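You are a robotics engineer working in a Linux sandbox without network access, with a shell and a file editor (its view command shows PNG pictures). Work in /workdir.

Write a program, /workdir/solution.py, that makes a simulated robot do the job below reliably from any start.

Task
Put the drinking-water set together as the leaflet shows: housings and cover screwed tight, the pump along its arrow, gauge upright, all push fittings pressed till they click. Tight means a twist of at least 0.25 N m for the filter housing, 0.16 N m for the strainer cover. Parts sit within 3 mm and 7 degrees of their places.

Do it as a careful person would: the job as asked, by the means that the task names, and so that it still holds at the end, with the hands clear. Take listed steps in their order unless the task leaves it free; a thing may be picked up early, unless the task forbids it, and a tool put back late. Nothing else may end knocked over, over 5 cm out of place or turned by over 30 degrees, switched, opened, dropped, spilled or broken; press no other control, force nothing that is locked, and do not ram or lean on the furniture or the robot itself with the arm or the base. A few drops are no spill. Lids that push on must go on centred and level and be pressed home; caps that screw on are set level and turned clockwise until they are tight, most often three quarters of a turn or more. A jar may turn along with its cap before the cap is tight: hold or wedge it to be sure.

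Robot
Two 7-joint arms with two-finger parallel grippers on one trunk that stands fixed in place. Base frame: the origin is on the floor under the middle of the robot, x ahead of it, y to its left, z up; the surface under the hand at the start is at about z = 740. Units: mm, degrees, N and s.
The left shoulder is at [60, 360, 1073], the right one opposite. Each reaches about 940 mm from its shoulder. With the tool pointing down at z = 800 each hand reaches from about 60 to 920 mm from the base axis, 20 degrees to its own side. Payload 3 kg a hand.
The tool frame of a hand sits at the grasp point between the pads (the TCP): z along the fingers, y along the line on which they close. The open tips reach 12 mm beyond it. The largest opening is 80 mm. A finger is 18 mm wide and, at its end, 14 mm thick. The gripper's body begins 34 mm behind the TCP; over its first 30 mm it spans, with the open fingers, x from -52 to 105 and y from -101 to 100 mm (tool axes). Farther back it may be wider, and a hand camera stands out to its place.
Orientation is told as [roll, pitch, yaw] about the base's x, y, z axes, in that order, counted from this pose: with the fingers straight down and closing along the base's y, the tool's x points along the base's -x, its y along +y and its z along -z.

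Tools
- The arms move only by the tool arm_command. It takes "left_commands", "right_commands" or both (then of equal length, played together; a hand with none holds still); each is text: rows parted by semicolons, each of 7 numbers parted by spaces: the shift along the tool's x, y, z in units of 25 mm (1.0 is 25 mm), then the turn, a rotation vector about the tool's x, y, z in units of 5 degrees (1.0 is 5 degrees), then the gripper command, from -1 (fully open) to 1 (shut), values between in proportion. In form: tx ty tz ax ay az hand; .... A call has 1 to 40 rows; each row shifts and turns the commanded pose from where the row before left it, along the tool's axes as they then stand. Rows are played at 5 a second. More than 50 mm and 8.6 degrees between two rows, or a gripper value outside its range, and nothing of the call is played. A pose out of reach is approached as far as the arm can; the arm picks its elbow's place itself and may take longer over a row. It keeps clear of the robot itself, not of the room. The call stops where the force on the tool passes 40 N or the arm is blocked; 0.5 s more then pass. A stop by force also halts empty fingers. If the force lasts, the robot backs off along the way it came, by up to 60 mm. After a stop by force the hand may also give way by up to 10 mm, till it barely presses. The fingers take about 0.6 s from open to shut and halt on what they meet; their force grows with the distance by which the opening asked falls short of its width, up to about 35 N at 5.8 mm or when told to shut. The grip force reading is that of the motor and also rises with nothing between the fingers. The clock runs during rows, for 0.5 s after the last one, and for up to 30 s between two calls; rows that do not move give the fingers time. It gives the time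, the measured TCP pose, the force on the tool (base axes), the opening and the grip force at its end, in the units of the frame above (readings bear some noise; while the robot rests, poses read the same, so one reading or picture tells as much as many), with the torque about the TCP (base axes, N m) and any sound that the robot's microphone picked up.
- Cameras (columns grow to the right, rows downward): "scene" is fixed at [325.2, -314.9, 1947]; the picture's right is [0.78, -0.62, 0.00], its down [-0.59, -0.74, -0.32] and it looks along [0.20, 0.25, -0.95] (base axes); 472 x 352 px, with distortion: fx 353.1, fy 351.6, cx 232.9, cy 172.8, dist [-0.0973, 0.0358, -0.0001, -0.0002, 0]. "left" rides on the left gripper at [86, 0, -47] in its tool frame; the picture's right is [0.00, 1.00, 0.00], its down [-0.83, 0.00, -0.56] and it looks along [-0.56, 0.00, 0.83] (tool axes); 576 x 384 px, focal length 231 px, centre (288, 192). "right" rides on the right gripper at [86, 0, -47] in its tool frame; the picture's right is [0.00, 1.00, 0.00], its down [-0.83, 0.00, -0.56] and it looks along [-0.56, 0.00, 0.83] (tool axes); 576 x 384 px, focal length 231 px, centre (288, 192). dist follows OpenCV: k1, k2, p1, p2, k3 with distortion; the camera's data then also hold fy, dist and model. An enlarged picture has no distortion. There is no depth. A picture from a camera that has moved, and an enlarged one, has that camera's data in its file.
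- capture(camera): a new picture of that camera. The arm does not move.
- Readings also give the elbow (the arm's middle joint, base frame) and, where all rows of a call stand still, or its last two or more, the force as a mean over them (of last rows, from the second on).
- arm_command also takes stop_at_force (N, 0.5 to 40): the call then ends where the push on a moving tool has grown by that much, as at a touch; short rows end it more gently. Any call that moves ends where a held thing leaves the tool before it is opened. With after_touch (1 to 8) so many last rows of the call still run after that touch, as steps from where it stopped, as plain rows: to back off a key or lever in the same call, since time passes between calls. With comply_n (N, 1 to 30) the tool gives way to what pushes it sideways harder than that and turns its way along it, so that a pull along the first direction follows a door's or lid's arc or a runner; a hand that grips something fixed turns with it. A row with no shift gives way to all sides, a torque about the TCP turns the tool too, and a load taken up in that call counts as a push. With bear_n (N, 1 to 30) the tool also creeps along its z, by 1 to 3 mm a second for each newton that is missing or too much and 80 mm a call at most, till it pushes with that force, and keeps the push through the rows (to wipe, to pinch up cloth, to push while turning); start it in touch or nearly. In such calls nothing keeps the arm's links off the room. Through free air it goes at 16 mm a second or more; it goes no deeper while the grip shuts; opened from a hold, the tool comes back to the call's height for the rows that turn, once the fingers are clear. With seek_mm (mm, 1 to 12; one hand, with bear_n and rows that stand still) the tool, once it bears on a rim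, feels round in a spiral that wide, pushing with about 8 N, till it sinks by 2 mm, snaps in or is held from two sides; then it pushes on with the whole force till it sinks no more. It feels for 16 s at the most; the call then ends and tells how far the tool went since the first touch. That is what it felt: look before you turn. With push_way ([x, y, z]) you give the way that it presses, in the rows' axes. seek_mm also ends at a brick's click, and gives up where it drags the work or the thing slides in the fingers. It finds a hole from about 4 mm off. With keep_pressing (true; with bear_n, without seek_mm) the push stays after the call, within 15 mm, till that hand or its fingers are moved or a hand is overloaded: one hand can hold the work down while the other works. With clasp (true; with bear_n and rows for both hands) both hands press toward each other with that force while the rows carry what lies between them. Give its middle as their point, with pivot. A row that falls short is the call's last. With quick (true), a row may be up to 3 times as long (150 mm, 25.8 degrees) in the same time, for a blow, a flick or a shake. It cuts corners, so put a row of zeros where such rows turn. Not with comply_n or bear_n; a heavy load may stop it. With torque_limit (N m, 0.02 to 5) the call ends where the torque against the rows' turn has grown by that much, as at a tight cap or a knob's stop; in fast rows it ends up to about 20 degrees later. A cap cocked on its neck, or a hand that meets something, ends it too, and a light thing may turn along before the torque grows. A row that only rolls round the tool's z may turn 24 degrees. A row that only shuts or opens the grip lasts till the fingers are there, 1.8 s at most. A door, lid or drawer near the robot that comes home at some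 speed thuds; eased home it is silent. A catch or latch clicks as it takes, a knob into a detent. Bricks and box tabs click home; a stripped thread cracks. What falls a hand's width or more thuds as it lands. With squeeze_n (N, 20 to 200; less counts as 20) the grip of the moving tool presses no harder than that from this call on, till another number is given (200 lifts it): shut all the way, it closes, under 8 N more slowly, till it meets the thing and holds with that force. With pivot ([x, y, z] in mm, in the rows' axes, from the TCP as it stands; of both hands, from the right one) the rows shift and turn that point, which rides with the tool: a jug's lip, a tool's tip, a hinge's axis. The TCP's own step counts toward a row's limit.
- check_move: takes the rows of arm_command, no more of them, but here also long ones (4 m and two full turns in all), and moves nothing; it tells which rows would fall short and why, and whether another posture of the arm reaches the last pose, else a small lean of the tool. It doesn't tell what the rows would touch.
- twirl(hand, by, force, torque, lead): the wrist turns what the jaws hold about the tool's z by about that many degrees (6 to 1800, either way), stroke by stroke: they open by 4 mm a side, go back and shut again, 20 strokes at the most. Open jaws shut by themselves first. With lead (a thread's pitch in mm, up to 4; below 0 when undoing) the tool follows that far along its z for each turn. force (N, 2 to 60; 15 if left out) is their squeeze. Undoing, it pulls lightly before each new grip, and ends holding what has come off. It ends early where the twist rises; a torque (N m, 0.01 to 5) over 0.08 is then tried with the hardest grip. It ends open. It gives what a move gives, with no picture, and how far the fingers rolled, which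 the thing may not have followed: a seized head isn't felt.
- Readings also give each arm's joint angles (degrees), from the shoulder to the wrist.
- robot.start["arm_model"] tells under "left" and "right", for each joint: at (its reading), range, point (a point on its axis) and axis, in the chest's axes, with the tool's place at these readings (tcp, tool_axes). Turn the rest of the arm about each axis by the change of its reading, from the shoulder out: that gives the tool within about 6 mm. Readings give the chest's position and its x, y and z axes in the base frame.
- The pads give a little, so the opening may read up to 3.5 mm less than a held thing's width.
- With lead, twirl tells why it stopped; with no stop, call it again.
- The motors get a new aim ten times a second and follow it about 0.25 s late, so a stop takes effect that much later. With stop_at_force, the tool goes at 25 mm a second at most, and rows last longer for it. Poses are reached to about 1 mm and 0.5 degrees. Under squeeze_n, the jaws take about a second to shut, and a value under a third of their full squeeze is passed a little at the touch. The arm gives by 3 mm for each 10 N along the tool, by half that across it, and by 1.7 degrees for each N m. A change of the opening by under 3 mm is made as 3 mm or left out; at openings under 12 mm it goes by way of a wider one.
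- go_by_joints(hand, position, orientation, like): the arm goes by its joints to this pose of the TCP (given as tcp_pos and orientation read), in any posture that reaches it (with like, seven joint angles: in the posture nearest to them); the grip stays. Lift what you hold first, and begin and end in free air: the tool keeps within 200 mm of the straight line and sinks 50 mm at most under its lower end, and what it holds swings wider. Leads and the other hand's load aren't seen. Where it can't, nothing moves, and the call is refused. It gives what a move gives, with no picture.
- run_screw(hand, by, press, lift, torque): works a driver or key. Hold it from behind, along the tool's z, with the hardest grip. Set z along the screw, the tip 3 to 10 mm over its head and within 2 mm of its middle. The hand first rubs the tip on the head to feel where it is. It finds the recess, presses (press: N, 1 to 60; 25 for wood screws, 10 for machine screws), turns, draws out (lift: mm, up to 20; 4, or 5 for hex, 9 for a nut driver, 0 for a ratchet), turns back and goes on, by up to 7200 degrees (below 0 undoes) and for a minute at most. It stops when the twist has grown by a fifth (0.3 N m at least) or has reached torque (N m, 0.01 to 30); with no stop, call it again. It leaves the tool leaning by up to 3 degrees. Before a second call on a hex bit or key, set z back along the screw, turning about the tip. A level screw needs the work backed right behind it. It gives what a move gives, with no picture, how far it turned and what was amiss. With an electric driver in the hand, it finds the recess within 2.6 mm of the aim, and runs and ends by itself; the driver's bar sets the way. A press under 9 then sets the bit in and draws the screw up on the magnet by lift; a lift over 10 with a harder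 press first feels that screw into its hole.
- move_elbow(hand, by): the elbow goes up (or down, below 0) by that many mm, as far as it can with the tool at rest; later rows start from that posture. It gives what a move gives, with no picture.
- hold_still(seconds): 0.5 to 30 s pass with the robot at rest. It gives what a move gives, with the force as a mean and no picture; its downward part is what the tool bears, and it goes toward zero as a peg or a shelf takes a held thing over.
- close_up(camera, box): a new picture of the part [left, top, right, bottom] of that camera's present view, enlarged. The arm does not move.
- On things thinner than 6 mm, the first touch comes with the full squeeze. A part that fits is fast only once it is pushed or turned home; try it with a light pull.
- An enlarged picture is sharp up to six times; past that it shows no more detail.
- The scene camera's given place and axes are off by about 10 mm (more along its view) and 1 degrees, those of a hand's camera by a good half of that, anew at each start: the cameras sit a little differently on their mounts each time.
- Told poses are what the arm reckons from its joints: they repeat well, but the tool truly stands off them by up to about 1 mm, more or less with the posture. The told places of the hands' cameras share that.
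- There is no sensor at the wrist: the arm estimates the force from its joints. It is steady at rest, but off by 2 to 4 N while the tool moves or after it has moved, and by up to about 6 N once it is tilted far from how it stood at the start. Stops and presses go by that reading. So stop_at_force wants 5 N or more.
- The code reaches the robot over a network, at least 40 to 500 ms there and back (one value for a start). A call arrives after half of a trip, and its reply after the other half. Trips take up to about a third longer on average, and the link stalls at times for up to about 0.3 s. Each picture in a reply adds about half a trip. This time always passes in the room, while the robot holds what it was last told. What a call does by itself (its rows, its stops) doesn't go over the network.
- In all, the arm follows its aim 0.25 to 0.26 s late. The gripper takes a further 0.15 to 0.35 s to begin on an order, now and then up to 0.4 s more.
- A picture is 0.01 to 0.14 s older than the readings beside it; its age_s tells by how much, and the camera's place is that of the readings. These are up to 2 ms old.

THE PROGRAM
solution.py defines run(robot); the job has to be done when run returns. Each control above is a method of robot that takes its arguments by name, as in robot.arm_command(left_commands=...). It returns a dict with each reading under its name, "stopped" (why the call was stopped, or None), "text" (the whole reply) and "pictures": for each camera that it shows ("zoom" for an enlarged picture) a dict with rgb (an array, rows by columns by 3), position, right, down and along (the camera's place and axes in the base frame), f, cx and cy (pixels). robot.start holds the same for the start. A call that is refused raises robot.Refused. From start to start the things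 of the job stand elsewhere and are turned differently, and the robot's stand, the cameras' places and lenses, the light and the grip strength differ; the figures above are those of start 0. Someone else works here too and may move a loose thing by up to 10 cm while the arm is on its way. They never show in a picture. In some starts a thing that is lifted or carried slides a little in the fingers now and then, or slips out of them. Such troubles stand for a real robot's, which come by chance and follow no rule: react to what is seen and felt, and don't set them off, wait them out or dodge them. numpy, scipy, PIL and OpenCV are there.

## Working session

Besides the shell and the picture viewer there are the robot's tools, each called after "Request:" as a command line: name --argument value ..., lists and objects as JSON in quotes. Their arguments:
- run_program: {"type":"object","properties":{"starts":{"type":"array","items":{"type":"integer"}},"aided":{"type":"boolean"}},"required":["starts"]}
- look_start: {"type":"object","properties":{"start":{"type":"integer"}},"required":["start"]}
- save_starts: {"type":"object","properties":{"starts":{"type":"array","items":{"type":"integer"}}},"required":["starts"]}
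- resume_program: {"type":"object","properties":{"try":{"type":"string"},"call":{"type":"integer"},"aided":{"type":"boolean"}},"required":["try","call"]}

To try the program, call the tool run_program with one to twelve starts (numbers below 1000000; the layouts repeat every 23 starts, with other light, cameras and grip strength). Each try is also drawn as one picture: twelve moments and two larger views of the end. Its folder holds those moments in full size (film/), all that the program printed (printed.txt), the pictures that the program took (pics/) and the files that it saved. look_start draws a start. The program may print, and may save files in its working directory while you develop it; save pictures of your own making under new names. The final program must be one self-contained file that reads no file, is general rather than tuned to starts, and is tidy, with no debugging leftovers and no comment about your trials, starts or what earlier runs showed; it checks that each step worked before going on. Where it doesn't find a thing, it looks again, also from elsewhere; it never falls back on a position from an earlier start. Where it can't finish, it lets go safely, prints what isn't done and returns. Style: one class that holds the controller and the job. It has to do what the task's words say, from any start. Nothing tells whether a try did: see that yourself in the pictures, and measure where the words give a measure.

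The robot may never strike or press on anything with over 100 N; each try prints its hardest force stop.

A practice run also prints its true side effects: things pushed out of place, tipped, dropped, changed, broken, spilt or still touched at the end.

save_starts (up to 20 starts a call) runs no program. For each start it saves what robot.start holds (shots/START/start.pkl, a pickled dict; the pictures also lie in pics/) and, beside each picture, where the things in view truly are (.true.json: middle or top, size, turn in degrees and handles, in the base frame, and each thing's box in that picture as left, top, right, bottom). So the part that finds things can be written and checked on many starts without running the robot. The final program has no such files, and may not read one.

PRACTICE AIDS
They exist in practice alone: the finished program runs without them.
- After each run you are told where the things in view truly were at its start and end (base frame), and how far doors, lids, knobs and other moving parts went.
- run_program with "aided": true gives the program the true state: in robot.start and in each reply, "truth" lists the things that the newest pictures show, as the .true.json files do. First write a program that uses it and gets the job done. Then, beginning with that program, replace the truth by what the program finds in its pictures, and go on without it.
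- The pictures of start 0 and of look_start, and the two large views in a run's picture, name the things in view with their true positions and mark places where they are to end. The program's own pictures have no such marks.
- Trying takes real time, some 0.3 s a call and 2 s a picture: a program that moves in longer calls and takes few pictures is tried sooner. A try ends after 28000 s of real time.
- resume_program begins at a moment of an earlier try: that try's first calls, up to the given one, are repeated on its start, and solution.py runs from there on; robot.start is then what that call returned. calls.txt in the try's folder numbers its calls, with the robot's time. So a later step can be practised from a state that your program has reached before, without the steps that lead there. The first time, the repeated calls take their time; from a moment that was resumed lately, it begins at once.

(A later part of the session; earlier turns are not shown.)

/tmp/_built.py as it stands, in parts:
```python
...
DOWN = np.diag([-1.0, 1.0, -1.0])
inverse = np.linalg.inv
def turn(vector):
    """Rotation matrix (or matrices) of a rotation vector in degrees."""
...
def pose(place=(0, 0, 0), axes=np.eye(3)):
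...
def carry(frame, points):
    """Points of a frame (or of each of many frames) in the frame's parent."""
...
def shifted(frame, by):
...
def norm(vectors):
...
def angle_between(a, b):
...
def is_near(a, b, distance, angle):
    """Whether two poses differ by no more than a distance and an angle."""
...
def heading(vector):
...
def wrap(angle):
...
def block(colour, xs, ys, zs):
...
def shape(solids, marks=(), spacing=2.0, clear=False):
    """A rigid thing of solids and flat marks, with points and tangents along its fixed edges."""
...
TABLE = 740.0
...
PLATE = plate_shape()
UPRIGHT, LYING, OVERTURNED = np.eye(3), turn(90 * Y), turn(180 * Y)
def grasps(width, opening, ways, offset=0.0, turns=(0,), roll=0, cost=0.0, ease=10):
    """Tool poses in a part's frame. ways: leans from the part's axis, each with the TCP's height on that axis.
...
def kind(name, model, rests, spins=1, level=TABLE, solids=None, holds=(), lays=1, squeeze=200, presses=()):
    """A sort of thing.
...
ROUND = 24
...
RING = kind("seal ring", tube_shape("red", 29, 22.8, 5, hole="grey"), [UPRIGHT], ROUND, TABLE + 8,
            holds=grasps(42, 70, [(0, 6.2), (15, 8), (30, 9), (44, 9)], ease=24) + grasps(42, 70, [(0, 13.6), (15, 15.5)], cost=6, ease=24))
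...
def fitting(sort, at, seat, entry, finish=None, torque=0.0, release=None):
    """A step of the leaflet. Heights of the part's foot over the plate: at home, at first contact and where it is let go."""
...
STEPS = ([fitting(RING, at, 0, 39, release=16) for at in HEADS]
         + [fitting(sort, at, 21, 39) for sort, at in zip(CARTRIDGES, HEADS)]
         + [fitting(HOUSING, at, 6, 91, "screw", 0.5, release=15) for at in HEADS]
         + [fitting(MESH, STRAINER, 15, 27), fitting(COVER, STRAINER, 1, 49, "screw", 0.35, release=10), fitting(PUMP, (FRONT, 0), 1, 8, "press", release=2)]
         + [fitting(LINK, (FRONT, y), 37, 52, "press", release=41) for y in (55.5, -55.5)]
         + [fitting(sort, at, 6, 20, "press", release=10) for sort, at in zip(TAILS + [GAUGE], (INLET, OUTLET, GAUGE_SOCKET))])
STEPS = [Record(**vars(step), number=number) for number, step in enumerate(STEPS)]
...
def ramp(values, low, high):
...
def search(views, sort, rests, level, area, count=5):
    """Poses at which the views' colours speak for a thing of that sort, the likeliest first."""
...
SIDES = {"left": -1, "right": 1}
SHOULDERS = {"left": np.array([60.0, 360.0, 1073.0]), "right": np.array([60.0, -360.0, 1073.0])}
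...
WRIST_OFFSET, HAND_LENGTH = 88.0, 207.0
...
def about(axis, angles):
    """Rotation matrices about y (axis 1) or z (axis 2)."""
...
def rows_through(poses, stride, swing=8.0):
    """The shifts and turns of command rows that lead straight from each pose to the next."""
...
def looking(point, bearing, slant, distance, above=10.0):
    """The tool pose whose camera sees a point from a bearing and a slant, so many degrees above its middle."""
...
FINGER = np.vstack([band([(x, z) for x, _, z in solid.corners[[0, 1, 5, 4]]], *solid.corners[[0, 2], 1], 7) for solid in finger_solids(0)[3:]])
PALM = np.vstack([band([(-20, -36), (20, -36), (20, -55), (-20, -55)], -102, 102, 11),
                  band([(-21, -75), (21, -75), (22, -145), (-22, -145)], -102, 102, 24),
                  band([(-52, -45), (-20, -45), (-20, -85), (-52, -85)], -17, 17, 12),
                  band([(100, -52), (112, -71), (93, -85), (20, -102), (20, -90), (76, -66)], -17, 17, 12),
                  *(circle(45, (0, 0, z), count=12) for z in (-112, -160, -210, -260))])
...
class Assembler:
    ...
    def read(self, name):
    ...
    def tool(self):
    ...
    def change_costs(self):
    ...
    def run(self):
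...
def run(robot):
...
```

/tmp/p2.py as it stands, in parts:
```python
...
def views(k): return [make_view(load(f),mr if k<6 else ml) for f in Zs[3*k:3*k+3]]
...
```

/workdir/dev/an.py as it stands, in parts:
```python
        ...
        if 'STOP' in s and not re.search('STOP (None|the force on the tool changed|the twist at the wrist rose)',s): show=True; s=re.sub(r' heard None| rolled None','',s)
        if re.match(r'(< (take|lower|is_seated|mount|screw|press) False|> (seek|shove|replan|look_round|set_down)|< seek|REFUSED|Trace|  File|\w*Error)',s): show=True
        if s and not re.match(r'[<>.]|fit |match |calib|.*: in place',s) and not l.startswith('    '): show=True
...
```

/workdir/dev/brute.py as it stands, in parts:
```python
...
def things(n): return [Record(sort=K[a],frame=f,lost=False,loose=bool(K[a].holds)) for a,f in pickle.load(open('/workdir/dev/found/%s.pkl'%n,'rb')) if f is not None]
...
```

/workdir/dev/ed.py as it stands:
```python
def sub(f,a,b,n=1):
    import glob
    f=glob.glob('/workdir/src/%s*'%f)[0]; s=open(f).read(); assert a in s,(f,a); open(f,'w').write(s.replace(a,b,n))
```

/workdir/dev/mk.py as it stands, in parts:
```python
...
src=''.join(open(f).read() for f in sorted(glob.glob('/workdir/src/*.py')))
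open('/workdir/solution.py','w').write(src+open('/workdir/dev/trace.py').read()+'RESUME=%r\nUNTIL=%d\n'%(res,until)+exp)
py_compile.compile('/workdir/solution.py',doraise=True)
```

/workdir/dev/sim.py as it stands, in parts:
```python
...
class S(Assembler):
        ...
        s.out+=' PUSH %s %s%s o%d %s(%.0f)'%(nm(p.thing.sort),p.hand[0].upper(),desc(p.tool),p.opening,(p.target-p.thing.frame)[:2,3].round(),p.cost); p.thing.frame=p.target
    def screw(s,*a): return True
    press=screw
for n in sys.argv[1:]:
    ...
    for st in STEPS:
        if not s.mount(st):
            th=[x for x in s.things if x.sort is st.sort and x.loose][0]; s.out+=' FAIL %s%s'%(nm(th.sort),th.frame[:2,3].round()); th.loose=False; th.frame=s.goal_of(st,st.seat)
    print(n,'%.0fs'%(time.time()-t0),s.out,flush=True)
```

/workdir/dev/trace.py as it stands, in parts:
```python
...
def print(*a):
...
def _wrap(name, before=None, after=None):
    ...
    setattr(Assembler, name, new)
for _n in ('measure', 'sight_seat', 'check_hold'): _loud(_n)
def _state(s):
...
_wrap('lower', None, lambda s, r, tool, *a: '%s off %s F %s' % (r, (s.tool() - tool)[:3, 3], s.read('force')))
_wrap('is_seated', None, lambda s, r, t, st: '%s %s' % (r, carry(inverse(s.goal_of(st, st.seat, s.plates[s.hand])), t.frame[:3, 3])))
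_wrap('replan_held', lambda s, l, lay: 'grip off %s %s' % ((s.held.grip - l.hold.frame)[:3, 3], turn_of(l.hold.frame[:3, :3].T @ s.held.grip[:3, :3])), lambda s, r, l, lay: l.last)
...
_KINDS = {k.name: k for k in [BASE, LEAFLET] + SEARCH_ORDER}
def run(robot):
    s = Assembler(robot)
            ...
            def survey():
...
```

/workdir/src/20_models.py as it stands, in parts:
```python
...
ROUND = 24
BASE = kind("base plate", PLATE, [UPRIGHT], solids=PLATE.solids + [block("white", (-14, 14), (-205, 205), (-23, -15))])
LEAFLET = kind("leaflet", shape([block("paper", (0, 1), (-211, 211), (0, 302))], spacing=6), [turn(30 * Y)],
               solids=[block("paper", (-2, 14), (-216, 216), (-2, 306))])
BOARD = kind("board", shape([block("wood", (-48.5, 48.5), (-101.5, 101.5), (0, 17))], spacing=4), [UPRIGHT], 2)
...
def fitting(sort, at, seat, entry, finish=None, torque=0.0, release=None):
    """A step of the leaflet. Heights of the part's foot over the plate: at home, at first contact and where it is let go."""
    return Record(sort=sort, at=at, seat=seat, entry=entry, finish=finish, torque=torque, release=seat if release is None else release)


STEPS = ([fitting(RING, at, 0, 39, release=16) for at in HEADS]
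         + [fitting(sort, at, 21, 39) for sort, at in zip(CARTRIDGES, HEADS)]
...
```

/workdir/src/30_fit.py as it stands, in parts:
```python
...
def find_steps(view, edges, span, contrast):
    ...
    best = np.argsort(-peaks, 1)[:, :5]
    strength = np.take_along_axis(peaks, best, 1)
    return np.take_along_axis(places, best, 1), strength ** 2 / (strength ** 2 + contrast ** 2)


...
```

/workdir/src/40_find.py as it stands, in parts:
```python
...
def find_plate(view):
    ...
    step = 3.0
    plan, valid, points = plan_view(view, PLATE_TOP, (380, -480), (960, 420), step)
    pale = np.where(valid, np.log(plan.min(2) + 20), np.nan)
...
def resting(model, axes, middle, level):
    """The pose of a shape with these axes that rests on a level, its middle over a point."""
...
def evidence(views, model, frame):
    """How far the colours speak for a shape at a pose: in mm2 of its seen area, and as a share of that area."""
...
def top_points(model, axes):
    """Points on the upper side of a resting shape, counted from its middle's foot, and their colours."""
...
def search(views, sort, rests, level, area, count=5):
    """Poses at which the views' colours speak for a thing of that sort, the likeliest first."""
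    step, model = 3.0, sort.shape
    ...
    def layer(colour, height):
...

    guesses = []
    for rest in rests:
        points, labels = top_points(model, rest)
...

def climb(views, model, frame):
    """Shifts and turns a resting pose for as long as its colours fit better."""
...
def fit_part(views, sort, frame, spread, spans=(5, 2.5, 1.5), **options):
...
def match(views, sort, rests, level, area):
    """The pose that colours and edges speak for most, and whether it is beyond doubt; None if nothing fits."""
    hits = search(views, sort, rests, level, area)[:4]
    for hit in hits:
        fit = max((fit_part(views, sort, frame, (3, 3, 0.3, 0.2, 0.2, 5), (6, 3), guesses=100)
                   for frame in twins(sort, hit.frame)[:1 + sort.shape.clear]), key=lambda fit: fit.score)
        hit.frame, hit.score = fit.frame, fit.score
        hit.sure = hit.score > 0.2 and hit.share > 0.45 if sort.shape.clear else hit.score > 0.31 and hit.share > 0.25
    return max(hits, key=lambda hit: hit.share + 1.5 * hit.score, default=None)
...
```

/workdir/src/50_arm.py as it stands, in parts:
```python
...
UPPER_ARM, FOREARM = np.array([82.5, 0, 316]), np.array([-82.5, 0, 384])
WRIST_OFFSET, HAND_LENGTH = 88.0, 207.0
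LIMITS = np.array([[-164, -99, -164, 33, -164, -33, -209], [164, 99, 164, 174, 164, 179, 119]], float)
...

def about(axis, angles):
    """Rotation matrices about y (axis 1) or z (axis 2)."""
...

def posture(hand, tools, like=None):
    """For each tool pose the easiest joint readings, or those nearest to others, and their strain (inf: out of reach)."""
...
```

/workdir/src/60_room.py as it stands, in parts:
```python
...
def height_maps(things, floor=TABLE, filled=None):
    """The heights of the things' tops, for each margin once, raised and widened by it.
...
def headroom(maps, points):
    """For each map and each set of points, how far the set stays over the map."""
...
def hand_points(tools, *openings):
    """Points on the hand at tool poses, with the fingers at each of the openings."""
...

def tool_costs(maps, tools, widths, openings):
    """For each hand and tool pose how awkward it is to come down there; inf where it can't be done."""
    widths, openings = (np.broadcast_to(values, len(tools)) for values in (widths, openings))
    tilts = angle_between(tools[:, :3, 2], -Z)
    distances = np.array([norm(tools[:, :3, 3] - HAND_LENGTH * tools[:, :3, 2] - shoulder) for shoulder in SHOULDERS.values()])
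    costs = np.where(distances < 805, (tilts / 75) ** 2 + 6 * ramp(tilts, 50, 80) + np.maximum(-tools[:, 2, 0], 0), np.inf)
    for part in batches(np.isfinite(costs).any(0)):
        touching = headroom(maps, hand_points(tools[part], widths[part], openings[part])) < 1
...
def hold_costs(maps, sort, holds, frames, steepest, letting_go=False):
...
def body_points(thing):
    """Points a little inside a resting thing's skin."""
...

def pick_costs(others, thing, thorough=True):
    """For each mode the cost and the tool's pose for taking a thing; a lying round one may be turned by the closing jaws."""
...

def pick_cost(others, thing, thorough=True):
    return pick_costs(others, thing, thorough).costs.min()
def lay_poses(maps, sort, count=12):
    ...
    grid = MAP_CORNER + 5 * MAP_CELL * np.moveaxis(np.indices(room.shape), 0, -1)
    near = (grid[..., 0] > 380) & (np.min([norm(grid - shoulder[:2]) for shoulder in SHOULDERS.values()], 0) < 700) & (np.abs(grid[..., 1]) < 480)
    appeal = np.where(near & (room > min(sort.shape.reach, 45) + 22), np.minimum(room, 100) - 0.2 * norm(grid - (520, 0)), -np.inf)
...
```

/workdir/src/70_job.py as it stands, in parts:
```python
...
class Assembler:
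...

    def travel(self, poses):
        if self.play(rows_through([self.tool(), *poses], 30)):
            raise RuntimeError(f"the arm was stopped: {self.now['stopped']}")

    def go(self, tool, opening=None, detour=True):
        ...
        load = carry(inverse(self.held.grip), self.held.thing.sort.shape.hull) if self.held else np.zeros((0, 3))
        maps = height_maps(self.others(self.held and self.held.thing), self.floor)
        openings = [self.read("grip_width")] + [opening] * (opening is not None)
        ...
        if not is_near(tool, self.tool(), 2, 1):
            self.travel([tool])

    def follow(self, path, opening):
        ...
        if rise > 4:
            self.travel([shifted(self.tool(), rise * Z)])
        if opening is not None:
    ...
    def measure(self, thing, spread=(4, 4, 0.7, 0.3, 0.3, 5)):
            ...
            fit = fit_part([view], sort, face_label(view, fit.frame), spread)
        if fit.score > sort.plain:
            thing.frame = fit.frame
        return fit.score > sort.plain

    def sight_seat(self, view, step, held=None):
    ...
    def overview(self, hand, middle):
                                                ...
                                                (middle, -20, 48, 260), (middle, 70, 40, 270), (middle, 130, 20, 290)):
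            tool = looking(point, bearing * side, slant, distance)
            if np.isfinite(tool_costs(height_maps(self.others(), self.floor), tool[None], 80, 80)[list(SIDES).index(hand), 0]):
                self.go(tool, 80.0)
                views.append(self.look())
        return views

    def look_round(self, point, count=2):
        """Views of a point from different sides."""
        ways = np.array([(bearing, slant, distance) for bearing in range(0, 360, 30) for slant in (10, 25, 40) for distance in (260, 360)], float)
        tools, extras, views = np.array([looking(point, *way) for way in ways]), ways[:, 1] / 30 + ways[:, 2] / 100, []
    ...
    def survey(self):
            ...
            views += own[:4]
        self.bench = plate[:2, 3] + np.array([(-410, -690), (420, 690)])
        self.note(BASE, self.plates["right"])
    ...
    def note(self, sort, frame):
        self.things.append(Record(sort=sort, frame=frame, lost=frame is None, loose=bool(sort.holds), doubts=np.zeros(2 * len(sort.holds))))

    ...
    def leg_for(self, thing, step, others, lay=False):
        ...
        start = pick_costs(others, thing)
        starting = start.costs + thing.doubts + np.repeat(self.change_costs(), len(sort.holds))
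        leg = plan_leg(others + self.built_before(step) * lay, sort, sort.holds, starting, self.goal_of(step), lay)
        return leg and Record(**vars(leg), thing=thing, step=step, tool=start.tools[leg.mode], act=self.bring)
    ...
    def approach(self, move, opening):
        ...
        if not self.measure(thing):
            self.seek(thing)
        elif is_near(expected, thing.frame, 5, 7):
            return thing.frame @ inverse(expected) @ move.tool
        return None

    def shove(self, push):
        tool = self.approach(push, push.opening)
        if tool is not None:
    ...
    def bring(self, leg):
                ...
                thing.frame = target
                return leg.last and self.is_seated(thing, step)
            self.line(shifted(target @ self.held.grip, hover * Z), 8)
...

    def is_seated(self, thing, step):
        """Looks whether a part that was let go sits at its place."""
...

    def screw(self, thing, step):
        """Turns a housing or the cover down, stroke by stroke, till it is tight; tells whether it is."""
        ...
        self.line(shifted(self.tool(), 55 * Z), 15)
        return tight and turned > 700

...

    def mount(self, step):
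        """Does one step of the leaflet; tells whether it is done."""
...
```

View /tmp/m.png

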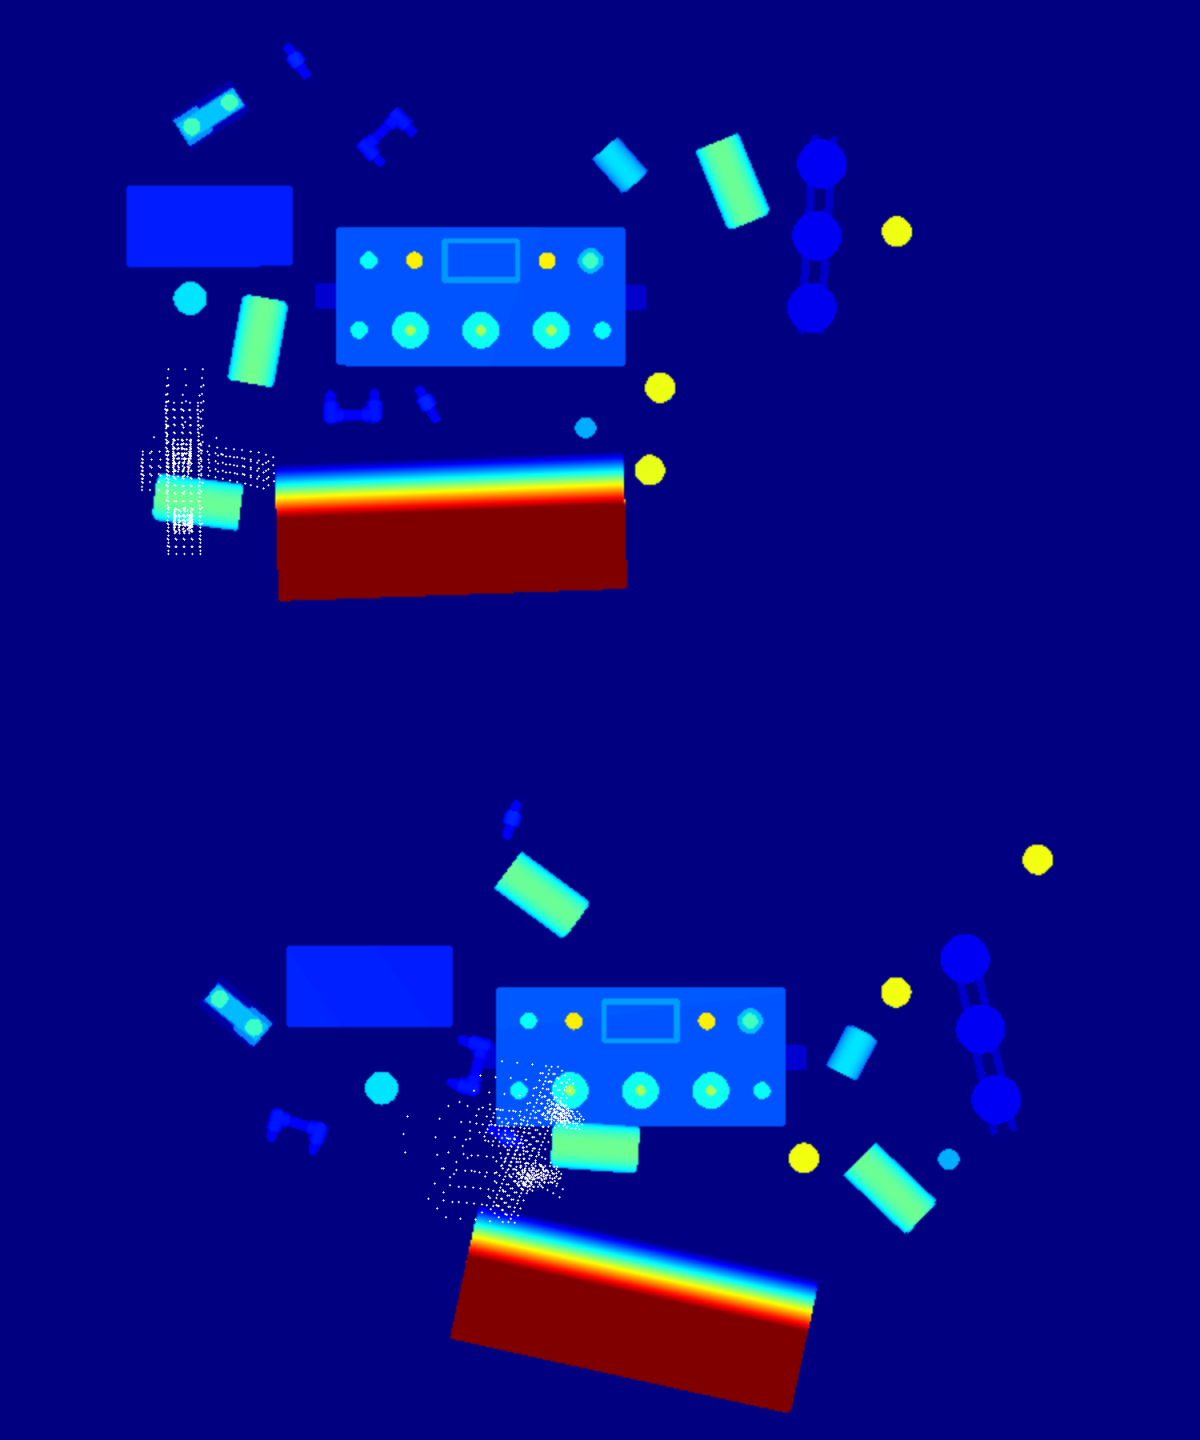

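```bash
cd /workdir && python3 - <<'E'
import sys; sys.path.insert(0,'dev')
from ed import sub
sub('20','''def grasps(width, opening, ways, offset=0.0, turns=(0,), roll=0, cost=0.0, ease=10):''','''def grasps(width, opening, ways, offset=0.0, turns=(0,), roll=0, cost=0.0, ease=10, at=(0, 0, 0)):''')
sub('20','''Record(frame=pose(axes=turn(spin * Z)) @ pose((-offset''','''Record(frame=pose(at, turn(spin * Z)) @ pose((-offset''')
sub('20','''               + grasps(55, 72, [(48, 93), (132, 12)], 7, cost=3))''','''               + grasps(55, 72, [(48, 93), (132, 12)], 7, cost=3) + grasps(55, 77, [(65, 96), (115, 9)], 8, cost=4)
               + grasps(55, 74, [(44, 92), (136, 13)], 10, cost=5))''')
sub('20','''[(15, 51), (30, 52), (48, 52)], turns=(0, 180), cost=0.5)
            + grasps(22, 48, [(0, 42), (15, 43), (30, 44)], turns=(90, -90), cost=2))''','''[(15, 51), (30, 52), (48, 52)], 7, (0, 180), cost=0.5)
            + grasps(22, 48, [(0, 42), (15, 43), (30, 44)], turns=(90, -90), cost=2)
            + grasps(18, 40, [(48, 52)], 6, range(0, 181, 30), cost=5, at=(0, -28, 0))
            + grasps(18, 40, [(48, 52)], 6, range(180, 361, 30), cost=5, at=(0, 28, 0)))''')
sub('60','''for skew in (-22, -16, -9, 9, 16, 22) for share in (0.15, 0.5, 0.85)]''','''for skew in (-28, -22, -16, -9, 9, 16, 22, 28) for share in (0.1, 0.5, 0.9)]''')
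E
python3 dev/reach.py pump housing; (timeout 1500 python3 dev/sim.py 3 10 > /tmp/s1.txt 2>&1 &
timeout 1500 python3 dev/sim.py 14 15 > /tmp/s2.txt 2>&1; wait; cat /tmp/s1.txt /tmp/s2.txt)
```

```text
filter housing   [934, 934, 931, 927, 916, 890, 868, 890, 916, 927, 931, 934, 934]
pump             [905, 910, 918, 923, 927, 929, 931, 929, 927, 923, 918, 910, 905]
3 64s  blta:R0>0(9) || seri:L44h>44h(5). fiho:R35h>55l(5). FAIL fiho[ 933. -452.] stco:L0>0(7) lipi:R50h>40l(5). lipi:R0>0(8)
10 45s  || seri:R44h>44h(6). fiho:R42h>48l(7). fiho:R0>0(7) stme:L45h>45h(8). stco:L0>0(8) pupu:R48h>48h(14) lipi:R0>0(10) blta:L0>15h(11)
14 27s  || fiho:R35h>55l(7). fiho:L0>0(9) pupu:R48h>48h(9). blta:R0>0(10)
15 32s  || fiho:L25h>25h(10) FAIL fiho[837.  45.] lipi:R0>0(9) blta:R15h>0(12)
```

```bash
cd /workdir && python3 - <<'E'
import sys,re; sys.path.insert(0,'dev')
from ed import sub
sub('20','''
               + grasps(55, 72, [(48, 93), (132, 12)], 7, cost=3) + grasps(55, 77, [(65, 96), (115, 9)], 8, cost=4)
               + grasps(55, 74, [(44, 92), (136, 13)], 10, cost=5))''',''')''')
s=open('src/60_room.py').read()
a=s.index('def pick_costs('); b=s.index('def pick_cost(')
s=s[:a]+'''def odd_pick(maps, thing):
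    """The best grasp of a lying round thing among all places, leans and rolls, also askew, so that the closing jaws turn it."""
    own, skin = height_maps([thing], floor=0)[:1], carry(inverse(thing.frame), body_points(thing))
    body, random = max(thing.sort.solids, key=lambda solid: (solid.half[0], solid.half[2])), np.random.default_rng(0)
    width, room, up = 2 * body.half[0], body.half[2] - 0.3 * body.half.min(), heading(-thing.frame[2])
    low, high = np.array([body.centre[2] + (-room, room) * np.ones(2), (25, 155), (up - 32, up + 32), (0, 11), (-30, 30), (-6, 6),
                          (width + 7, min(width + 24, 80)), (-1, 1)]).T
    trials = random.uniform(low, high, (5000, len(low)))
    for share in (0.15, 0.1, 0.06, 0.04, 0.02, 0.01, 0):
        height, lean, spin, offset, skew, aside, opening, flip = trials.T
        frames = pose(axes=about(2, spin)) @ pose(np.c_[-offset, 0 * offset, height], about(1, -lean) @ DOWN @ about(2, 180 * (flip > 0)))
        tools = thing.frame @ frames
        tools = pose(tools[:, :3, 3] + aside[:, None] * tools[:, :3, 1] * (1, 1, 0), about(2, skew) @ tools[:, :3, :3])
        points = hand_points(tools, opening, width)
        gaps = [headroom(maps[:1], points)[0] - 2, headroom(own, hand_points(tools, opening))[0] - 1,
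                headroom(maps[:1], carry(tools @ inverse(frames), skin))[0], reach_left(tools) - 3]
        bite = 12 * np.sin(np.radians(lean)) + 9 * np.abs(np.cos(np.radians(lean))) - offset
        flaws = 5 * ramp(bite, 9, 1) ** 2 + np.abs(skew) / 10 + np.abs(aside) / 6 + np.abs(height - body.centre[2]) / 40 + 6 * np.abs(tools[:, 2, 1])
        marks = flaws + awkwardness(tools) + 2 * (headroom(maps[1:2], points)[0] < 1) + 3 * np.sqrt(np.maximum(-np.array(gaps), 0)).sum(0)
        best = np.argsort(marks)[:150]
        trials = np.vstack([trials[best], np.clip(random.normal(np.repeat(trials[best], 9, 0), share * (high - low)), low, high)])
    costs = tool_costs(maps, tools[best], width, opening[best]) + np.where(np.min(gaps, 0) > -0.5, 1 + flaws, np.inf)[best]
    number = costs.min(0).argmin()
    opening = opening[best[number]]
    return Record(hold=Record(frame=frames[best[number]], width=width, opening=opening, release=min(width + 10, opening), cost=4.0),
                  costs=costs[:, number], tool=tools[best[number]])


def pick_costs(others, thing, thorough=True):
    """The holds for taking a thing and, for each mode, the cost and the tool's pose."""
    sort, maps = thing.sort, height_maps(others)
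    usual = hold_costs(maps, sort, sort.holds, thing.frame[None], 0.55)
    odd = Record(hold=sort.holds[0], costs=np.inf, tool=np.eye(4))
    if thorough and usual.costs.min() > 3.5 and sort.spins == ROUND and abs(thing.frame[2, 2]) < 0.3:
        odd = odd_pick(maps, thing)
    ends = len(sort.holds) * np.array([1, 2])
    return Record(holds=sort.holds + [odd.hold], costs=np.insert(usual.costs[0], ends, odd.costs), tools=np.insert(usual.tools[0], ends, odd.tool, 0))


'''+s[b:]
s=s.replace('''    tilts = angle_between(tools[:, :3, 2], -Z)
    distances = np.array([norm(tools[:, :3, 3] - HAND_LENGTH * tools[:, :3, 2] - shoulder) for shoulder in SHOULDERS.values()])
    costs = np.where(distances < 805, (tilts / 75) ** 2 + 6 * ramp(tilts, 50, 80) + np.maximum(-tools[:, 2, 0], 0), np.inf)
''','''    costs = np.where(reach_left(tools) > 0, awkwardness(tools), np.inf)
''').replace('''def tool_costs(''','''def awkwardness(tools):
    """What speaks against tool poses that lean far or have the camera below the fingers."""
    tilts = angle_between(tools[:, :3, 2], -Z)
    return (tilts / 75) ** 2 + 6 * ramp(tilts, 50, 80) + np.maximum(-tools[:, 2, 0], 0)


def tool_costs(''').replace("reach_left(tools) - 3]","reach_left(tools).max(0) - 3]")
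open('src/60_room.py','w').write(s)
sub('50','''def posture(''','''def reach_left(tools):
    """For each hand and tool pose, how much farther the arm could stretch."""
    shoulders = np.array([carry(inverse(tools), shoulder) for shoulder in SHOULDERS.values()])
    return STRETCH - np.hypot(norm(shoulders[..., :2]) - WRIST_OFFSET, shoulders[..., 2] + HAND_LENGTH)


def posture(''')
sub('50','WRIST_OFFSET, HAND_LENGTH = 88.0, 207.0','WRIST_OFFSET, HAND_LENGTH, STRETCH = 88.0, 207.0, 717.5')
sub('70','doubts=np.zeros(2 * len(sort.holds))','doubts=np.zeros(2 * len(sort.holds) + 2)')
sub('70','np.repeat(self.change_costs(), len(sort.holds))','np.repeat(self.change_costs(), len(start.holds))')
sub('70','lay, sort, sort.holds, starting','lay, sort, start.holds, starting')
E
python3 dev/reach.py housing cover tail; (timeout 1500 python3 dev/sim.py 3 6 > /tmp/s1.txt 2>&1 &
timeout 1500 python3 dev/sim.py 15 1 > /tmp/s2.txt 2>&1; wait; cat /tmp/s1.txt /tmp/s2.txt)
```

```text
filter housing   [936, 936, 934, 927, 920, 907, 888, 907, 920, 927, 931, 934, 934]
strainer cover   [910, 912, 912, 910, 907, 899, 899, 899, 905, 907, 910, 907, 907]
blue hose tail   [892, 892, 894, 894, 894, 879, 877, 881, 890, 890, 890, 888, 888]
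Still running in the background as job /tmp/bash_jobs.1000/3e9b8383ca6c (pid 8202).
```

```bash
cd /workdir && cat /tmp/s1.txt /tmp/s2.txt; kill -- -$(cat /tmp/bash_jobs.1000/3e9b8383ca6c/pid); cat > /tmp/t.py <<'E'
import sys; sys.path.insert(0,'/workdir/dev')
from brute import *
import cProfile
for n,p in (('3',(931,-503)),('15',(837,-5))):
    T=things(n); th=min(T,key=lambda t:norm(carry(t.frame,t.sort.shape.middle)[:2]-p))
    for O in ([t for t in T if t is not th],[t for t in T if not t.loose]):
        t0=time.time(); o=odd_pick(height_maps(O),th); print(n,time.time()-t0,o.costs,o.hold.opening,o.hold.frame[:3,3],angle_between(o.hold.frame[:3,2],-Z),angle_between((o.tool@inverse(o.hold.frame))[:3,2],th.frame[:3,2]),o.tool[2,1])
print(len(PALM),len(FINGER))
cProfile.run('odd_pick(height_maps(O),th)',sort='tottime')
E
python3 /tmp/t.py | head -30
```

```text
3 34s  blta:R0>0(9) || seri:L44h>44h(5). fiho:R35h>55l(5). skew17 fiho:R32hr>23hr(19) stco:L0>0(7) lipi:R50h>40l(5). lipi:R0>0(8)
6 16s  skew19 fiho:L46h>44l(16) || fiho:L35l>55h(5). lipi:R50h>40l(5). blta:R0>0(7)
15 26s  skew29 fiho:L47hr>45h(20) || fiho:L25h>25h(10) lipi:R0>0(9) blta:R15h>0(12)
1 37s  || fiho:L0>0(8) skew12 fiho:R15hr>13h(15) lipi:R18h>18h(8) blta:R0>0(7)
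3 2.6240382194519043 [ inf 8.74] 71.63109771913021 [-8.47 -3.79 42.5 ] 112.21984308887396 16.71159157611917 -0.40883032401416364
3 2.557382345199585 [ inf 8.74] 71.63109771913021 [-8.47 -3.79 42.5 ] 112.21984308887396 16.71159157611917 -0.40883032401416364
15 2.5148539543151855 [9.27  inf] 78.73332274317747 [-6.94  1.54 13.82] 135.39592439774597 28.63840713681988 0.21584100937971612
15 2.6431679725646973 [9.61  inf] 77.41142331078838 [-9.9   1.34 15.7 ] 128.90919709691616 24.657491232394314 0.1338421386966424
528 124
         10312 function calls in 2.334 seconds

   Ordered by: internal time

   ncalls  tottime  percall  cumtime  percall filename:lineno(function)
       32    1.084    0.034    1.545    0.048 _built.py:915(headroom)
      150    0.522    0.003    0.523    0.003 _built.py:37(carry)
      110    0.354    0.003    0.354    0.003 _methods.py:98(_clip)
       16    0.154    0.010    0.434    0.027 _built.py:938(hand_points)
      115    0.073    0.001    0.073    0.001 {method 'astype' of 'numpy.ndarray' objects}
      424    0.044    0.000    0.044    0.000 {method 'reduce' of 'numpy.ufunc' objects}
        1    0.020    0.020    2.307    2.307 _built.py:1029(odd_pick)
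        8    0.018    0.002    0.018    0.002 {dilate}
       29    0.013    0.000    0.014    0.000 _linalg.py:557(inv)
        2    0.011    0.005    0.023    0.012 _built.py:817(posture)
        2    0.008    0.004    0.040    0.020 _built.py:893(height_maps)
       58    0.008    0.000    0.008    0.000 _built.py:789(about)
       30    0.003    0.000    0.009    0.000 _built.py:146(crossing)
        1    0.001    0.001    2.334    2.334 <string>:1(<module>)
       94    0.001    0.000    0.002    0.000 _linalg.py:2623(norm)
      226    0.001    0.000    0.001    0.000 {built-in method numpy.array}
       14    0.001    0.000    0.001    0.000 _built.py:74(wrap)
       26    0.001    0.000    0.002    0.000 _built.py:30(pose)
       92    0.001    0.000    0.001    0.000 {built-in method numpy.zeros}
      330    0.001    0.000    0.357    0.001 fromnumeric.py:51(_wrapfunc)bash: kill: (-8202) - No such process
```

```bash
cd /workdir && grep -h "twirl" runs/035*/printed.txt runs/039_start1/printed.txt | grep -v "STOP None" | sed 's/.*by.: //' | cut -c1-200 | head -30; python3 - <<'E'
import re,glob
for f in glob.glob('/workdir/runs/03[59]*/printed.txt'):
    tot=0;out=[]
    for l in open(f):
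        if '> screw' in l: tot=0
        m=re.search(r'twirl.*rolled ([\d.]+)',l)
        if m: tot+=float(m.group(1))
        if '< screw' in l: out.append((int(tot),l.split()[-1]))
    print(f[14:26],out)
E
```

```text
200.0, 'force': 30, 'torque': 0.5, 'lead': 3.0} c=319 tcp [711.7  41.3 855.6] F [1.3 1.3 0.5] w 54.6 heard None rolled 63.0 STOP the force on the tool passed its limit at 53 N (
200.0, 'force': 30, 'torque': 0.5, 'lead': 3.0} c=389 tcp [712.  -50.5 856.5] F [1.  0.9 0.4] w 69.5 heard None rolled 86.0 STOP the twist at the wrist rose to the torque asked 
200.0, 'force': 30, 'torque': 0.5, 'lead': 3.0} c=460 tcp [ 710.9 -137.5  858.5] F [ 0.4 -1.4  0.7] w 69.7 heard None rolled 86.0 STOP the twist at the wrist rose to the torque asked 
100.0, 'force': 30, 'torque': 0.35, 'lead': 3.0} c=574 tcp [625.5  86.6 811.8] F [-1.9  1.1 -1.2] w 60.1 heard None rolled 64.0 STOP the twist at the wrist rose to the torque asked 
200.0, 'force': 30, 'torque': 0.5, 'lead': 3.0} c=286 tcp [711.9  38.  858.1] F [-1.2 -0.8 -0.4] w 70.4 heard None rolled 86.0 STOP the twist at the wrist rose to the torque asked 
200.0, 'force': 30, 'torque': 0.5, 'lead': 3.0} c=348 tcp [711.8 -50.2 857.1] F [-0.6 -0.9 -0.7] w 69.7 heard None rolled 63.0 STOP the twist at the wrist rose to the torque asked 
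200.0, 'force': 30, 'torque': 0.5, 'lead': 3.0} c=413 tcp [ 712.2 -137.7  858.5] F [-0.5 -1.4 -0.4] w 70.6 heard None rolled 71.0 STOP the twist at the wrist rose to the torque asked 
60.0, 'force': 30, 'torque': 0.35, 'lead': 3.0} c=547 tcp [624.6  87.2 810.7] F [ 0.4 -0.1  0.4] w 60.1 heard None rolled 41.0 STOP the twist at the wrist rose to the torque asked 
200.0, 'force': 30, 'torque': 0.5, 'lead': 3.0} c=765 tcp [712.3 138.1 858.9] F [ 0.3 -0.9 -0.2] w 69.9 heard None rolled 63.0 STOP the twist at the wrist rose to the torque asked 
140.0, 'force': 30, 'torque': 0.5, 'lead': 3.0} c=863 tcp [712.1  49.6 858.4] F [ 0.3 -0.2  0.5] w 70.0 heard None rolled 111.0 STOP the twist at the wrist rose to the torque asked 
140.0, 'force': 30, 'torque': 0.5, 'lead': 3.0} c=941 tcp [712.2 -39.3 858.3] F [-0.2  0.1 -0.4] w 70.6 heard None rolled 112.0 STOP the twist at the wrist rose to the torque asked 
60.0, 'force': 30, 'torque': 0.35, 'lead': 3.0} c=1085 tcp [625.2 186.9 812.2] F [ 0.4 -1.  -1.5] w 59.3 heard None rolled 41.0 STOP the twist at the wrist rose to the torque asked 
200.0, 'force': 30, 'torque': 0.5, 'lead': 3.0} c=236 tcp [712.9  36.9 856.6] F [ 0.2  0.6 -0.6] w 69.8 heard None rolled 92.0 STOP the twist at the wrist rose to the torque asked 
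200.0, 'force': 30, 'torque': 0.5, 'lead': 3.0} c=323 tcp [711.7 -50.3 857. ] F [-0.6  0.4  0. ] w 70.6 heard None rolled 70.0 STOP the twist at the wrist rose to the torque asked 
200.0, 'force': 30, 'torque': 0.5, 'lead': 3.0} c=390 tcp [ 711.9 -137.9  857.8] F [ 0.8  0.  -0.1] w 71.0 heard None rolled 86.0 STOP the twist at the wrist rose to the torque asked 
60.0, 'force': 30, 'torque': 0.35, 'lead': 3.0} c=547 tcp [624.8  86.5 811.3] F [-0.9  0.9 -0.3] w 61.2 heard None rolled 41.0 STOP the twist at the wrist rose to the torque asked 
200.0, 'force': 30, 'torque': 0.5, 'lead': 3.0} c=262 t=484.6 tcp [712.3 -13.6 856.9] F [-0.5  0.3  0. ] w 70.3 heard None rolled 64.0 STOP the twist at the wrist rose to the torque asked 
140.0, 'force': 30, 'torque': 0.5, 'lead': 3.0} c=413 t=802.6 tcp [ 712.5 -101.5  858.4] F [0.  1.  0.4] w 71.1 heard None rolled 102.0 STOP the twist at the wrist rose to the torque asked 
140.0, 'force': 30, 'torque': 0.5, 'lead': 3.0} c=515 t=1016.2 tcp [ 712.4 -188.9  859.1] F [-1.4 -1.   1.1] w 69.5 heard None rolled 82.0 STOP the twist at the wrist rose to the torque asked 
60.0, 'force': 30, 'torque': 0.35, 'lead': 3.0} c=659 t=1327.8 tcp [624.8  36.5 811.1] F [1.  2.3 1.3] w 59.3 heard None rolled 42.0 STOP the twist at the wrist rose to the torque asked 
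035_start5/p [(1063, 'True'), (1091, 'True'), (1092, 'True'), (1061, 'True')]
035_start12/ [(1063, 'False'), (1086, 'True'), (1086, 'True'), (1064, 'True')]
035_start2/p [(1086, 'True'), (1063, 'True'), (1071, 'True'), (1061, 'True')]
039_start9/p [(1071, 'True'), (485, 'False'), (1086, 'True'), (1042, 'True')]
035_start7/p [(1092, 'True'), (1070, 'True'), (1086, 'True'), (1061, 'True')]
039_start8/p [(485, 'False'), (1082, 'True'), (1042, 'True')]
039_start10/ []
039_start1/p [(1064, 'True'), (1082, 'True'), (1062, 'True'), (1062, 'True')]
039_start4/p [(2400, 'False'), (1082, 'True'), (1080, 'True')]
039_start6/p [(1070, 'True'), (486, 'False'), (1082, 'True'), (1061, 'True')]
```

```bash
cd /workdir && python3 - <<'E'
import sys,re; sys.path.insert(0,'dev')
from ed import sub
# models
sub('20','''BASE = kind("base plate", PLATE, [UPRIGHT], solids=PLATE.solids + [block("white", (-14, 14), (-205, 205), (-23, -15))])''','''BASE = kind("base plate", PLATE, [UPRIGHT])''')
sub('20','solids=[block("paper", (-2, 14), (-216, 216), (-2, 306))])','solids=[block("paper", (-2, 150), (-216, 216), (-2, 306))])')
sub('20','fitting(RING, at, 0, 39, release=16)','fitting(RING, at, 0, 39, "tuck", release=16)')
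# contrast
sub('30','''    strength = np.take_along_axis(peaks, best, 1)
''','''    strength = np.take_along_axis(peaks, best, 1) / np.clip(profile[..., :1].mean(1) / 100, 0.45, 1)
''')
# search
s=open('src/40_find.py').read()
a=s.index('    guesses = []\n    for rest in rests:'); b=s.index('def climb(')
s=s[:a]+'''    found = []
    for rest in rests:
        points, labels = top_points(model, rest)
        heights = np.round(points[:, 2] / 5) * 5
        repeats = sort.spins if abs(rest[2, 2]) > 0.99 else 1
        yaws = np.arange(0, 360 / repeats, np.clip(500 / model.reach, 3, 15))
        scores, guesses = [], []
        for yaw in yaws:
            shifts = np.round(points @ turn(-yaw * Z) / step).astype(int) + rim_width
            scores.append(sum(layer(label, height)[i:i + grid.shape[0], j:j + grid.shape[1]]
                              for (i, j, _), label, height in zip(shifts, labels, heights)) / len(points))
        best, which = np.max(scores, 0) * (shoulder_distance(grid) < 960), np.argmax(scores, 0)
        for _ in range(3 * count):
            cell = np.unravel_index(best.argmax(), best.shape)
            if best[cell] < 0.05:
                break
            for back in (0, 180)[:1 + (repeats == 1)]:
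                guesses.append(resting(model, turn((yaws[which[cell]] + back) * Z) @ rest, grid[cell], level))
            best[norm(grid - grid[cell]) < 0.6 * model.reach] = -1
        guesses.sort(key=lambda frame: -evidence(views, model, frame).share)
        found += [climb(views, model, frame) for frame in guesses[:count]]
    return [hit for hit in found if hit.share > 0.1]


'''+s[b:]
s=s.replace('''"""Poses at which the views' colours speak for a thing of that sort, the likeliest first."""''','''"""Poses within the arms' range at which the views' colours speak for a thing of that sort."""''')
s=s.replace("hits = search(views, sort, rests, level, area)[:4]","hits = search(views, sort, rests, level, area)")
s=s.replace("(3, 3, 0.3, 0.2, 0.2, 5), (6, 3), guesses=100)","(3, 3, 0.6, 0.2, 0.2, 5), (6, 3), guesses=100)")
s=s.replace("hit.score > 0.31 and hit.share > 0.25","hit.score > 0.31 and hit.share + hit.score > 0.66")
s=s.replace("(380, -480), (960, 420)","(380, -600), (960, 500)")
open('src/40_find.py','w').write(s)
sub('50','def about(','''def shoulder_distance(spots):
    """How far spots of the table are from under the nearer shoulder."""
    return np.min([norm(spots - shoulder[:2]) for shoulder in SHOULDERS.values()], 0)


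def about(''')
sub('60','(np.min([norm(grid - shoulder[:2]) for shoulder in SHOULDERS.values()], 0) < 700)','(shoulder_distance(grid) < 700)')
# job
sub('70','''    def travel(self, poses):
        if self.play(rows_through([self.tool(), *poses], 30)):
            raise''','''    def travel(self, tool, stride):
        if self.line(tool, stride):
            raise''')
sub('70','self.travel([tool])','self.travel(tool, 14)')
sub('70','self.travel([shifted(self.tool(), rise * Z)])','self.travel(shifted(self.tool(), rise * Z), 30)')
sub('70','''maps = height_maps(self.others(self.held and self.held.thing), self.floor)''','''maps = height_maps(self.others(self.held and self.held.thing), max(self.floor, TABLE + 62))''')
sub('70','''            tool = looking(point, bearing * side, slant, distance)
            if np.isfinite(tool_costs(height_maps(self.others(), self.floor), tool[None], 80, 80)[list(SIDES).index(hand), 0]):
                self.go(tool, 80.0)
                views.append(self.look())
''','''            outward = wrap(heading(point - SHOULDERS[hand]) - bearing * side)
            tools = np.array([looking(point, bearing * side + share * outward, slant + share * (52 - slant), distance + 150 * share)
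                              for share in np.linspace(0, 1, 7)])
            possible = np.isfinite(tool_costs(height_maps(self.others(), self.floor), tools, 80, 80)[list(SIDES).index(hand)])
            if possible.any():
                self.go(tools[possible.argmax()], 80.0)
                views.append(self.look())
''')
sub('70','for slant in (10, 25, 40) for distance in (260, 360)]','for slant in (10, 25, 40, 52) for distance in (260, 360, 500)]')
sub('70','np.array([(-410, -690), (420, 690)])','np.array([(-410, -675), (420, 675)])')
sub('70','''        self.things.append(Record(sort=sort, frame=frame, lost=frame is None, loose=bool(sort.holds), doubts=''','''        self.things.append(Record(sort=sort, frame=frame, lost=frame is None, loose=bool(sort.holds), faint=False,
                                  doubts=''')
sub('70','''        if fit.score > sort.plain:
            thing.frame = fit.frame
        return fit.score > sort.plain
''','''        seen = fit.score > sort.plain * (0.6 if thing.faint else 1)
        if seen:
            thing.frame = fit.frame
        return seen
''')
sub('70','''            self.seek(thing)
        elif is_near(expected, thing.frame, 5, 7):
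            return thing.frame @ inverse(expected) @ move.tool
        return None
''','''            self.seek(thing)
            thing.faint = norm(thing.frame[:3, 3] - expected[:3, 3]) < 8
            return None
        tool = thing.frame @ inverse(expected) @ move.tool
        possible = np.isfinite(tool_costs(height_maps(self.others(thing)), tool[None], opening, opening)[list(SIDES).index(self.hand), 0])
        return tool if is_near(expected, thing.frame, *((5, 7) if possible else (1.2, 1.5))) else None
''')
s=open('src/70_job.py').read()
a=s.index('    def is_seated('); b=s.index('    def screw(')
s=s[:a]+'''    def tuck(self, thing, step):
        """Strokes a ring that hangs on its head down with the fingertips; tells whether it lies on the plate."""
        seat, yaws = thing.frame, np.arange(0, 360, 15)
        tools, extras = self.goal_of(step, step.seat) @ pose(17.5 * Z, about(2, yaws) @ DOWN), np.zeros(len(yaws))
        for attempt in range(4):
            if attempt:
                number = self.go_to_best(tools, 47.0, self.others(thing), extras, above=35)
                extras += 3 * ramp(np.abs(wrap(2 * (yaws - yaws[number]))), 150, 0)
                tool = pose(seat[:3, 3] + 17.5 * Z, tools[number, :3, :3])
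                self.settle(shifted(tool, 22 * Z))
                self.line(shifted(tool, -2 * Z), 2, stop_at_force=9)
                self.line(shifted(tool, 50 * Z), 15)
            fit = fit_part([self.zoom(seat[:3, 3], 50, thing)], RING, seat, (1.5, 1.5, 1.5, 1, 1, 0.1))
            if fit.score > 0.38 and is_near(seat, fit.frame, 3, 4):
                return True
        return False

'''+s[b:]
s=s.replace("return leg.last and self.is_seated(thing, step)","return leg.last")
s=s.replace("return tight and turned > 700","return tight and turned > 850")
a=s.index('    def mount('); b=s.index('def run(robot)')
s=s[:a]+'''    def fasten(self, thing, step):
        """Makes a part fast that was let go at its place; tells whether it is, or gives None if it has to be taken again."""
        seat = thing.frame = shifted(thing.frame, (step.landing - step.release) * Z)
        seen = step.finish in (None, "press") and self.measure(thing, (1.5, 1.5, 1.5, 1, 1, 2))
        if seen and not is_near(seat, thing.frame, 4, 5):
            return None
        if getattr(self, step.finish)(thing, step) if step.finish else seen:
            return True
        self.seek(thing)
        return False if thing.lost else None

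    def mount(self, step):
        """Does one step of the leaflet; tells whether it is sure to be done."""
        for _ in range(14):
            things = [thing for thing in self.things if thing.sort is step.sort and thing.loose]
            if all(thing.lost for thing in things):
                self.seek(things[0])
            move = self.next_move([thing for thing in things if not thing.lost], step)
            if move is None:
                break
            self.clicks = 0
            done = self.fasten(move.thing, step) if self.carry_out(move) else None
            if done is not None:
                move.thing.frame, move.thing.loose, move.thing.lost = self.goal_of(step, step.seat), False, False
                return done
        raise RuntimeError(f"the {step.sort.name} can't be brought to its place")

    def run(self):
        undone = list(STEPS)
        try:
            self.survey()
            self.clear_the_back()
            for step in STEPS:
                if self.mount(step):
                    undone = [other for other in undone if other is not step]
                    print(f"{step.sort.name}: in place")
        except (RuntimeError, self.robot.Refused) as trouble:
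            print(f"stopped: {trouble}")
        self.withdraw()
        print("not done: " + ", ".join(step.sort.name for step in undone) if undone else "the set is together")

    def withdraw(self):
        """Sets down what the hand still holds and takes the hand away."""
        try:
            if self.held:
                self.set_down()
            self.go(PARKS[self.hand])
        except (RuntimeError, self.robot.Refused) as trouble:
            print(f"the hand stays where it is: {trouble}")


'''+s[b:]
open('src/70_job.py','w').write(s)
sub('20','''    """A step of the leaflet. Heights of the part's foot over the plate: at home, at first contact and where it is let go."""
    return Record(sort=sort, at=at, seat=seat, entry=entry, finish=finish, torque=torque, release=seat if release is None else release)''',
'''    """A step of the leaflet. Heights of the part's foot over the plate: at home, at first contact, where it is let go and where it lands."""
    release = seat if release is None else release
    return Record(sort=sort, at=at, seat=seat, entry=entry, finish=finish, torque=torque, release=release,
                  landing={"screw": release, "press": release - 1}.get(finish, seat))''')
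t=open('dev/trace.py').read()
t=t.replace("_wrap('is_seated', None, lambda s, r, t, st:","_wrap('tuck', lambda s, *a: '', lambda s, r, *a: r)\n_wrap('fasten', None, lambda s, r, t, st:").replace("for _n in ('measure', 'sight_seat', 'check_hold')","for _n in ('measure', 'sight_seat', 'check_hold', 'tuck')")
open('dev/trace.py','w').write(t)
t=open('dev/an.py').read().replace("(take|lower|is_seated|mount|screw|press) False","(take|lower|fasten|mount|screw|press|tuck) (False|None)"); open('dev/an.py','w').write(t)
t=open('dev/sim.py').read().replace("    def screw(s,*a): return True\n    press=screw","    def fasten(s,*a): return True").replace("        if not s.mount(st):\n","        try: s.mount(st)\n        except RuntimeError:\n"); open('dev/sim.py','w').write(t)
E
grep -n "look_round" src/70_job.py
```

```text
167:    def look_round(self, point, count=2):
216:                views += self.prepare(self.look_round(hit.frame[:3, 3]))
243:                    views += self.prepare(self.look_round(seen[-1]), thing)
247:                    views += self.prepare(self.look_round(seen[-1]), thing)
```

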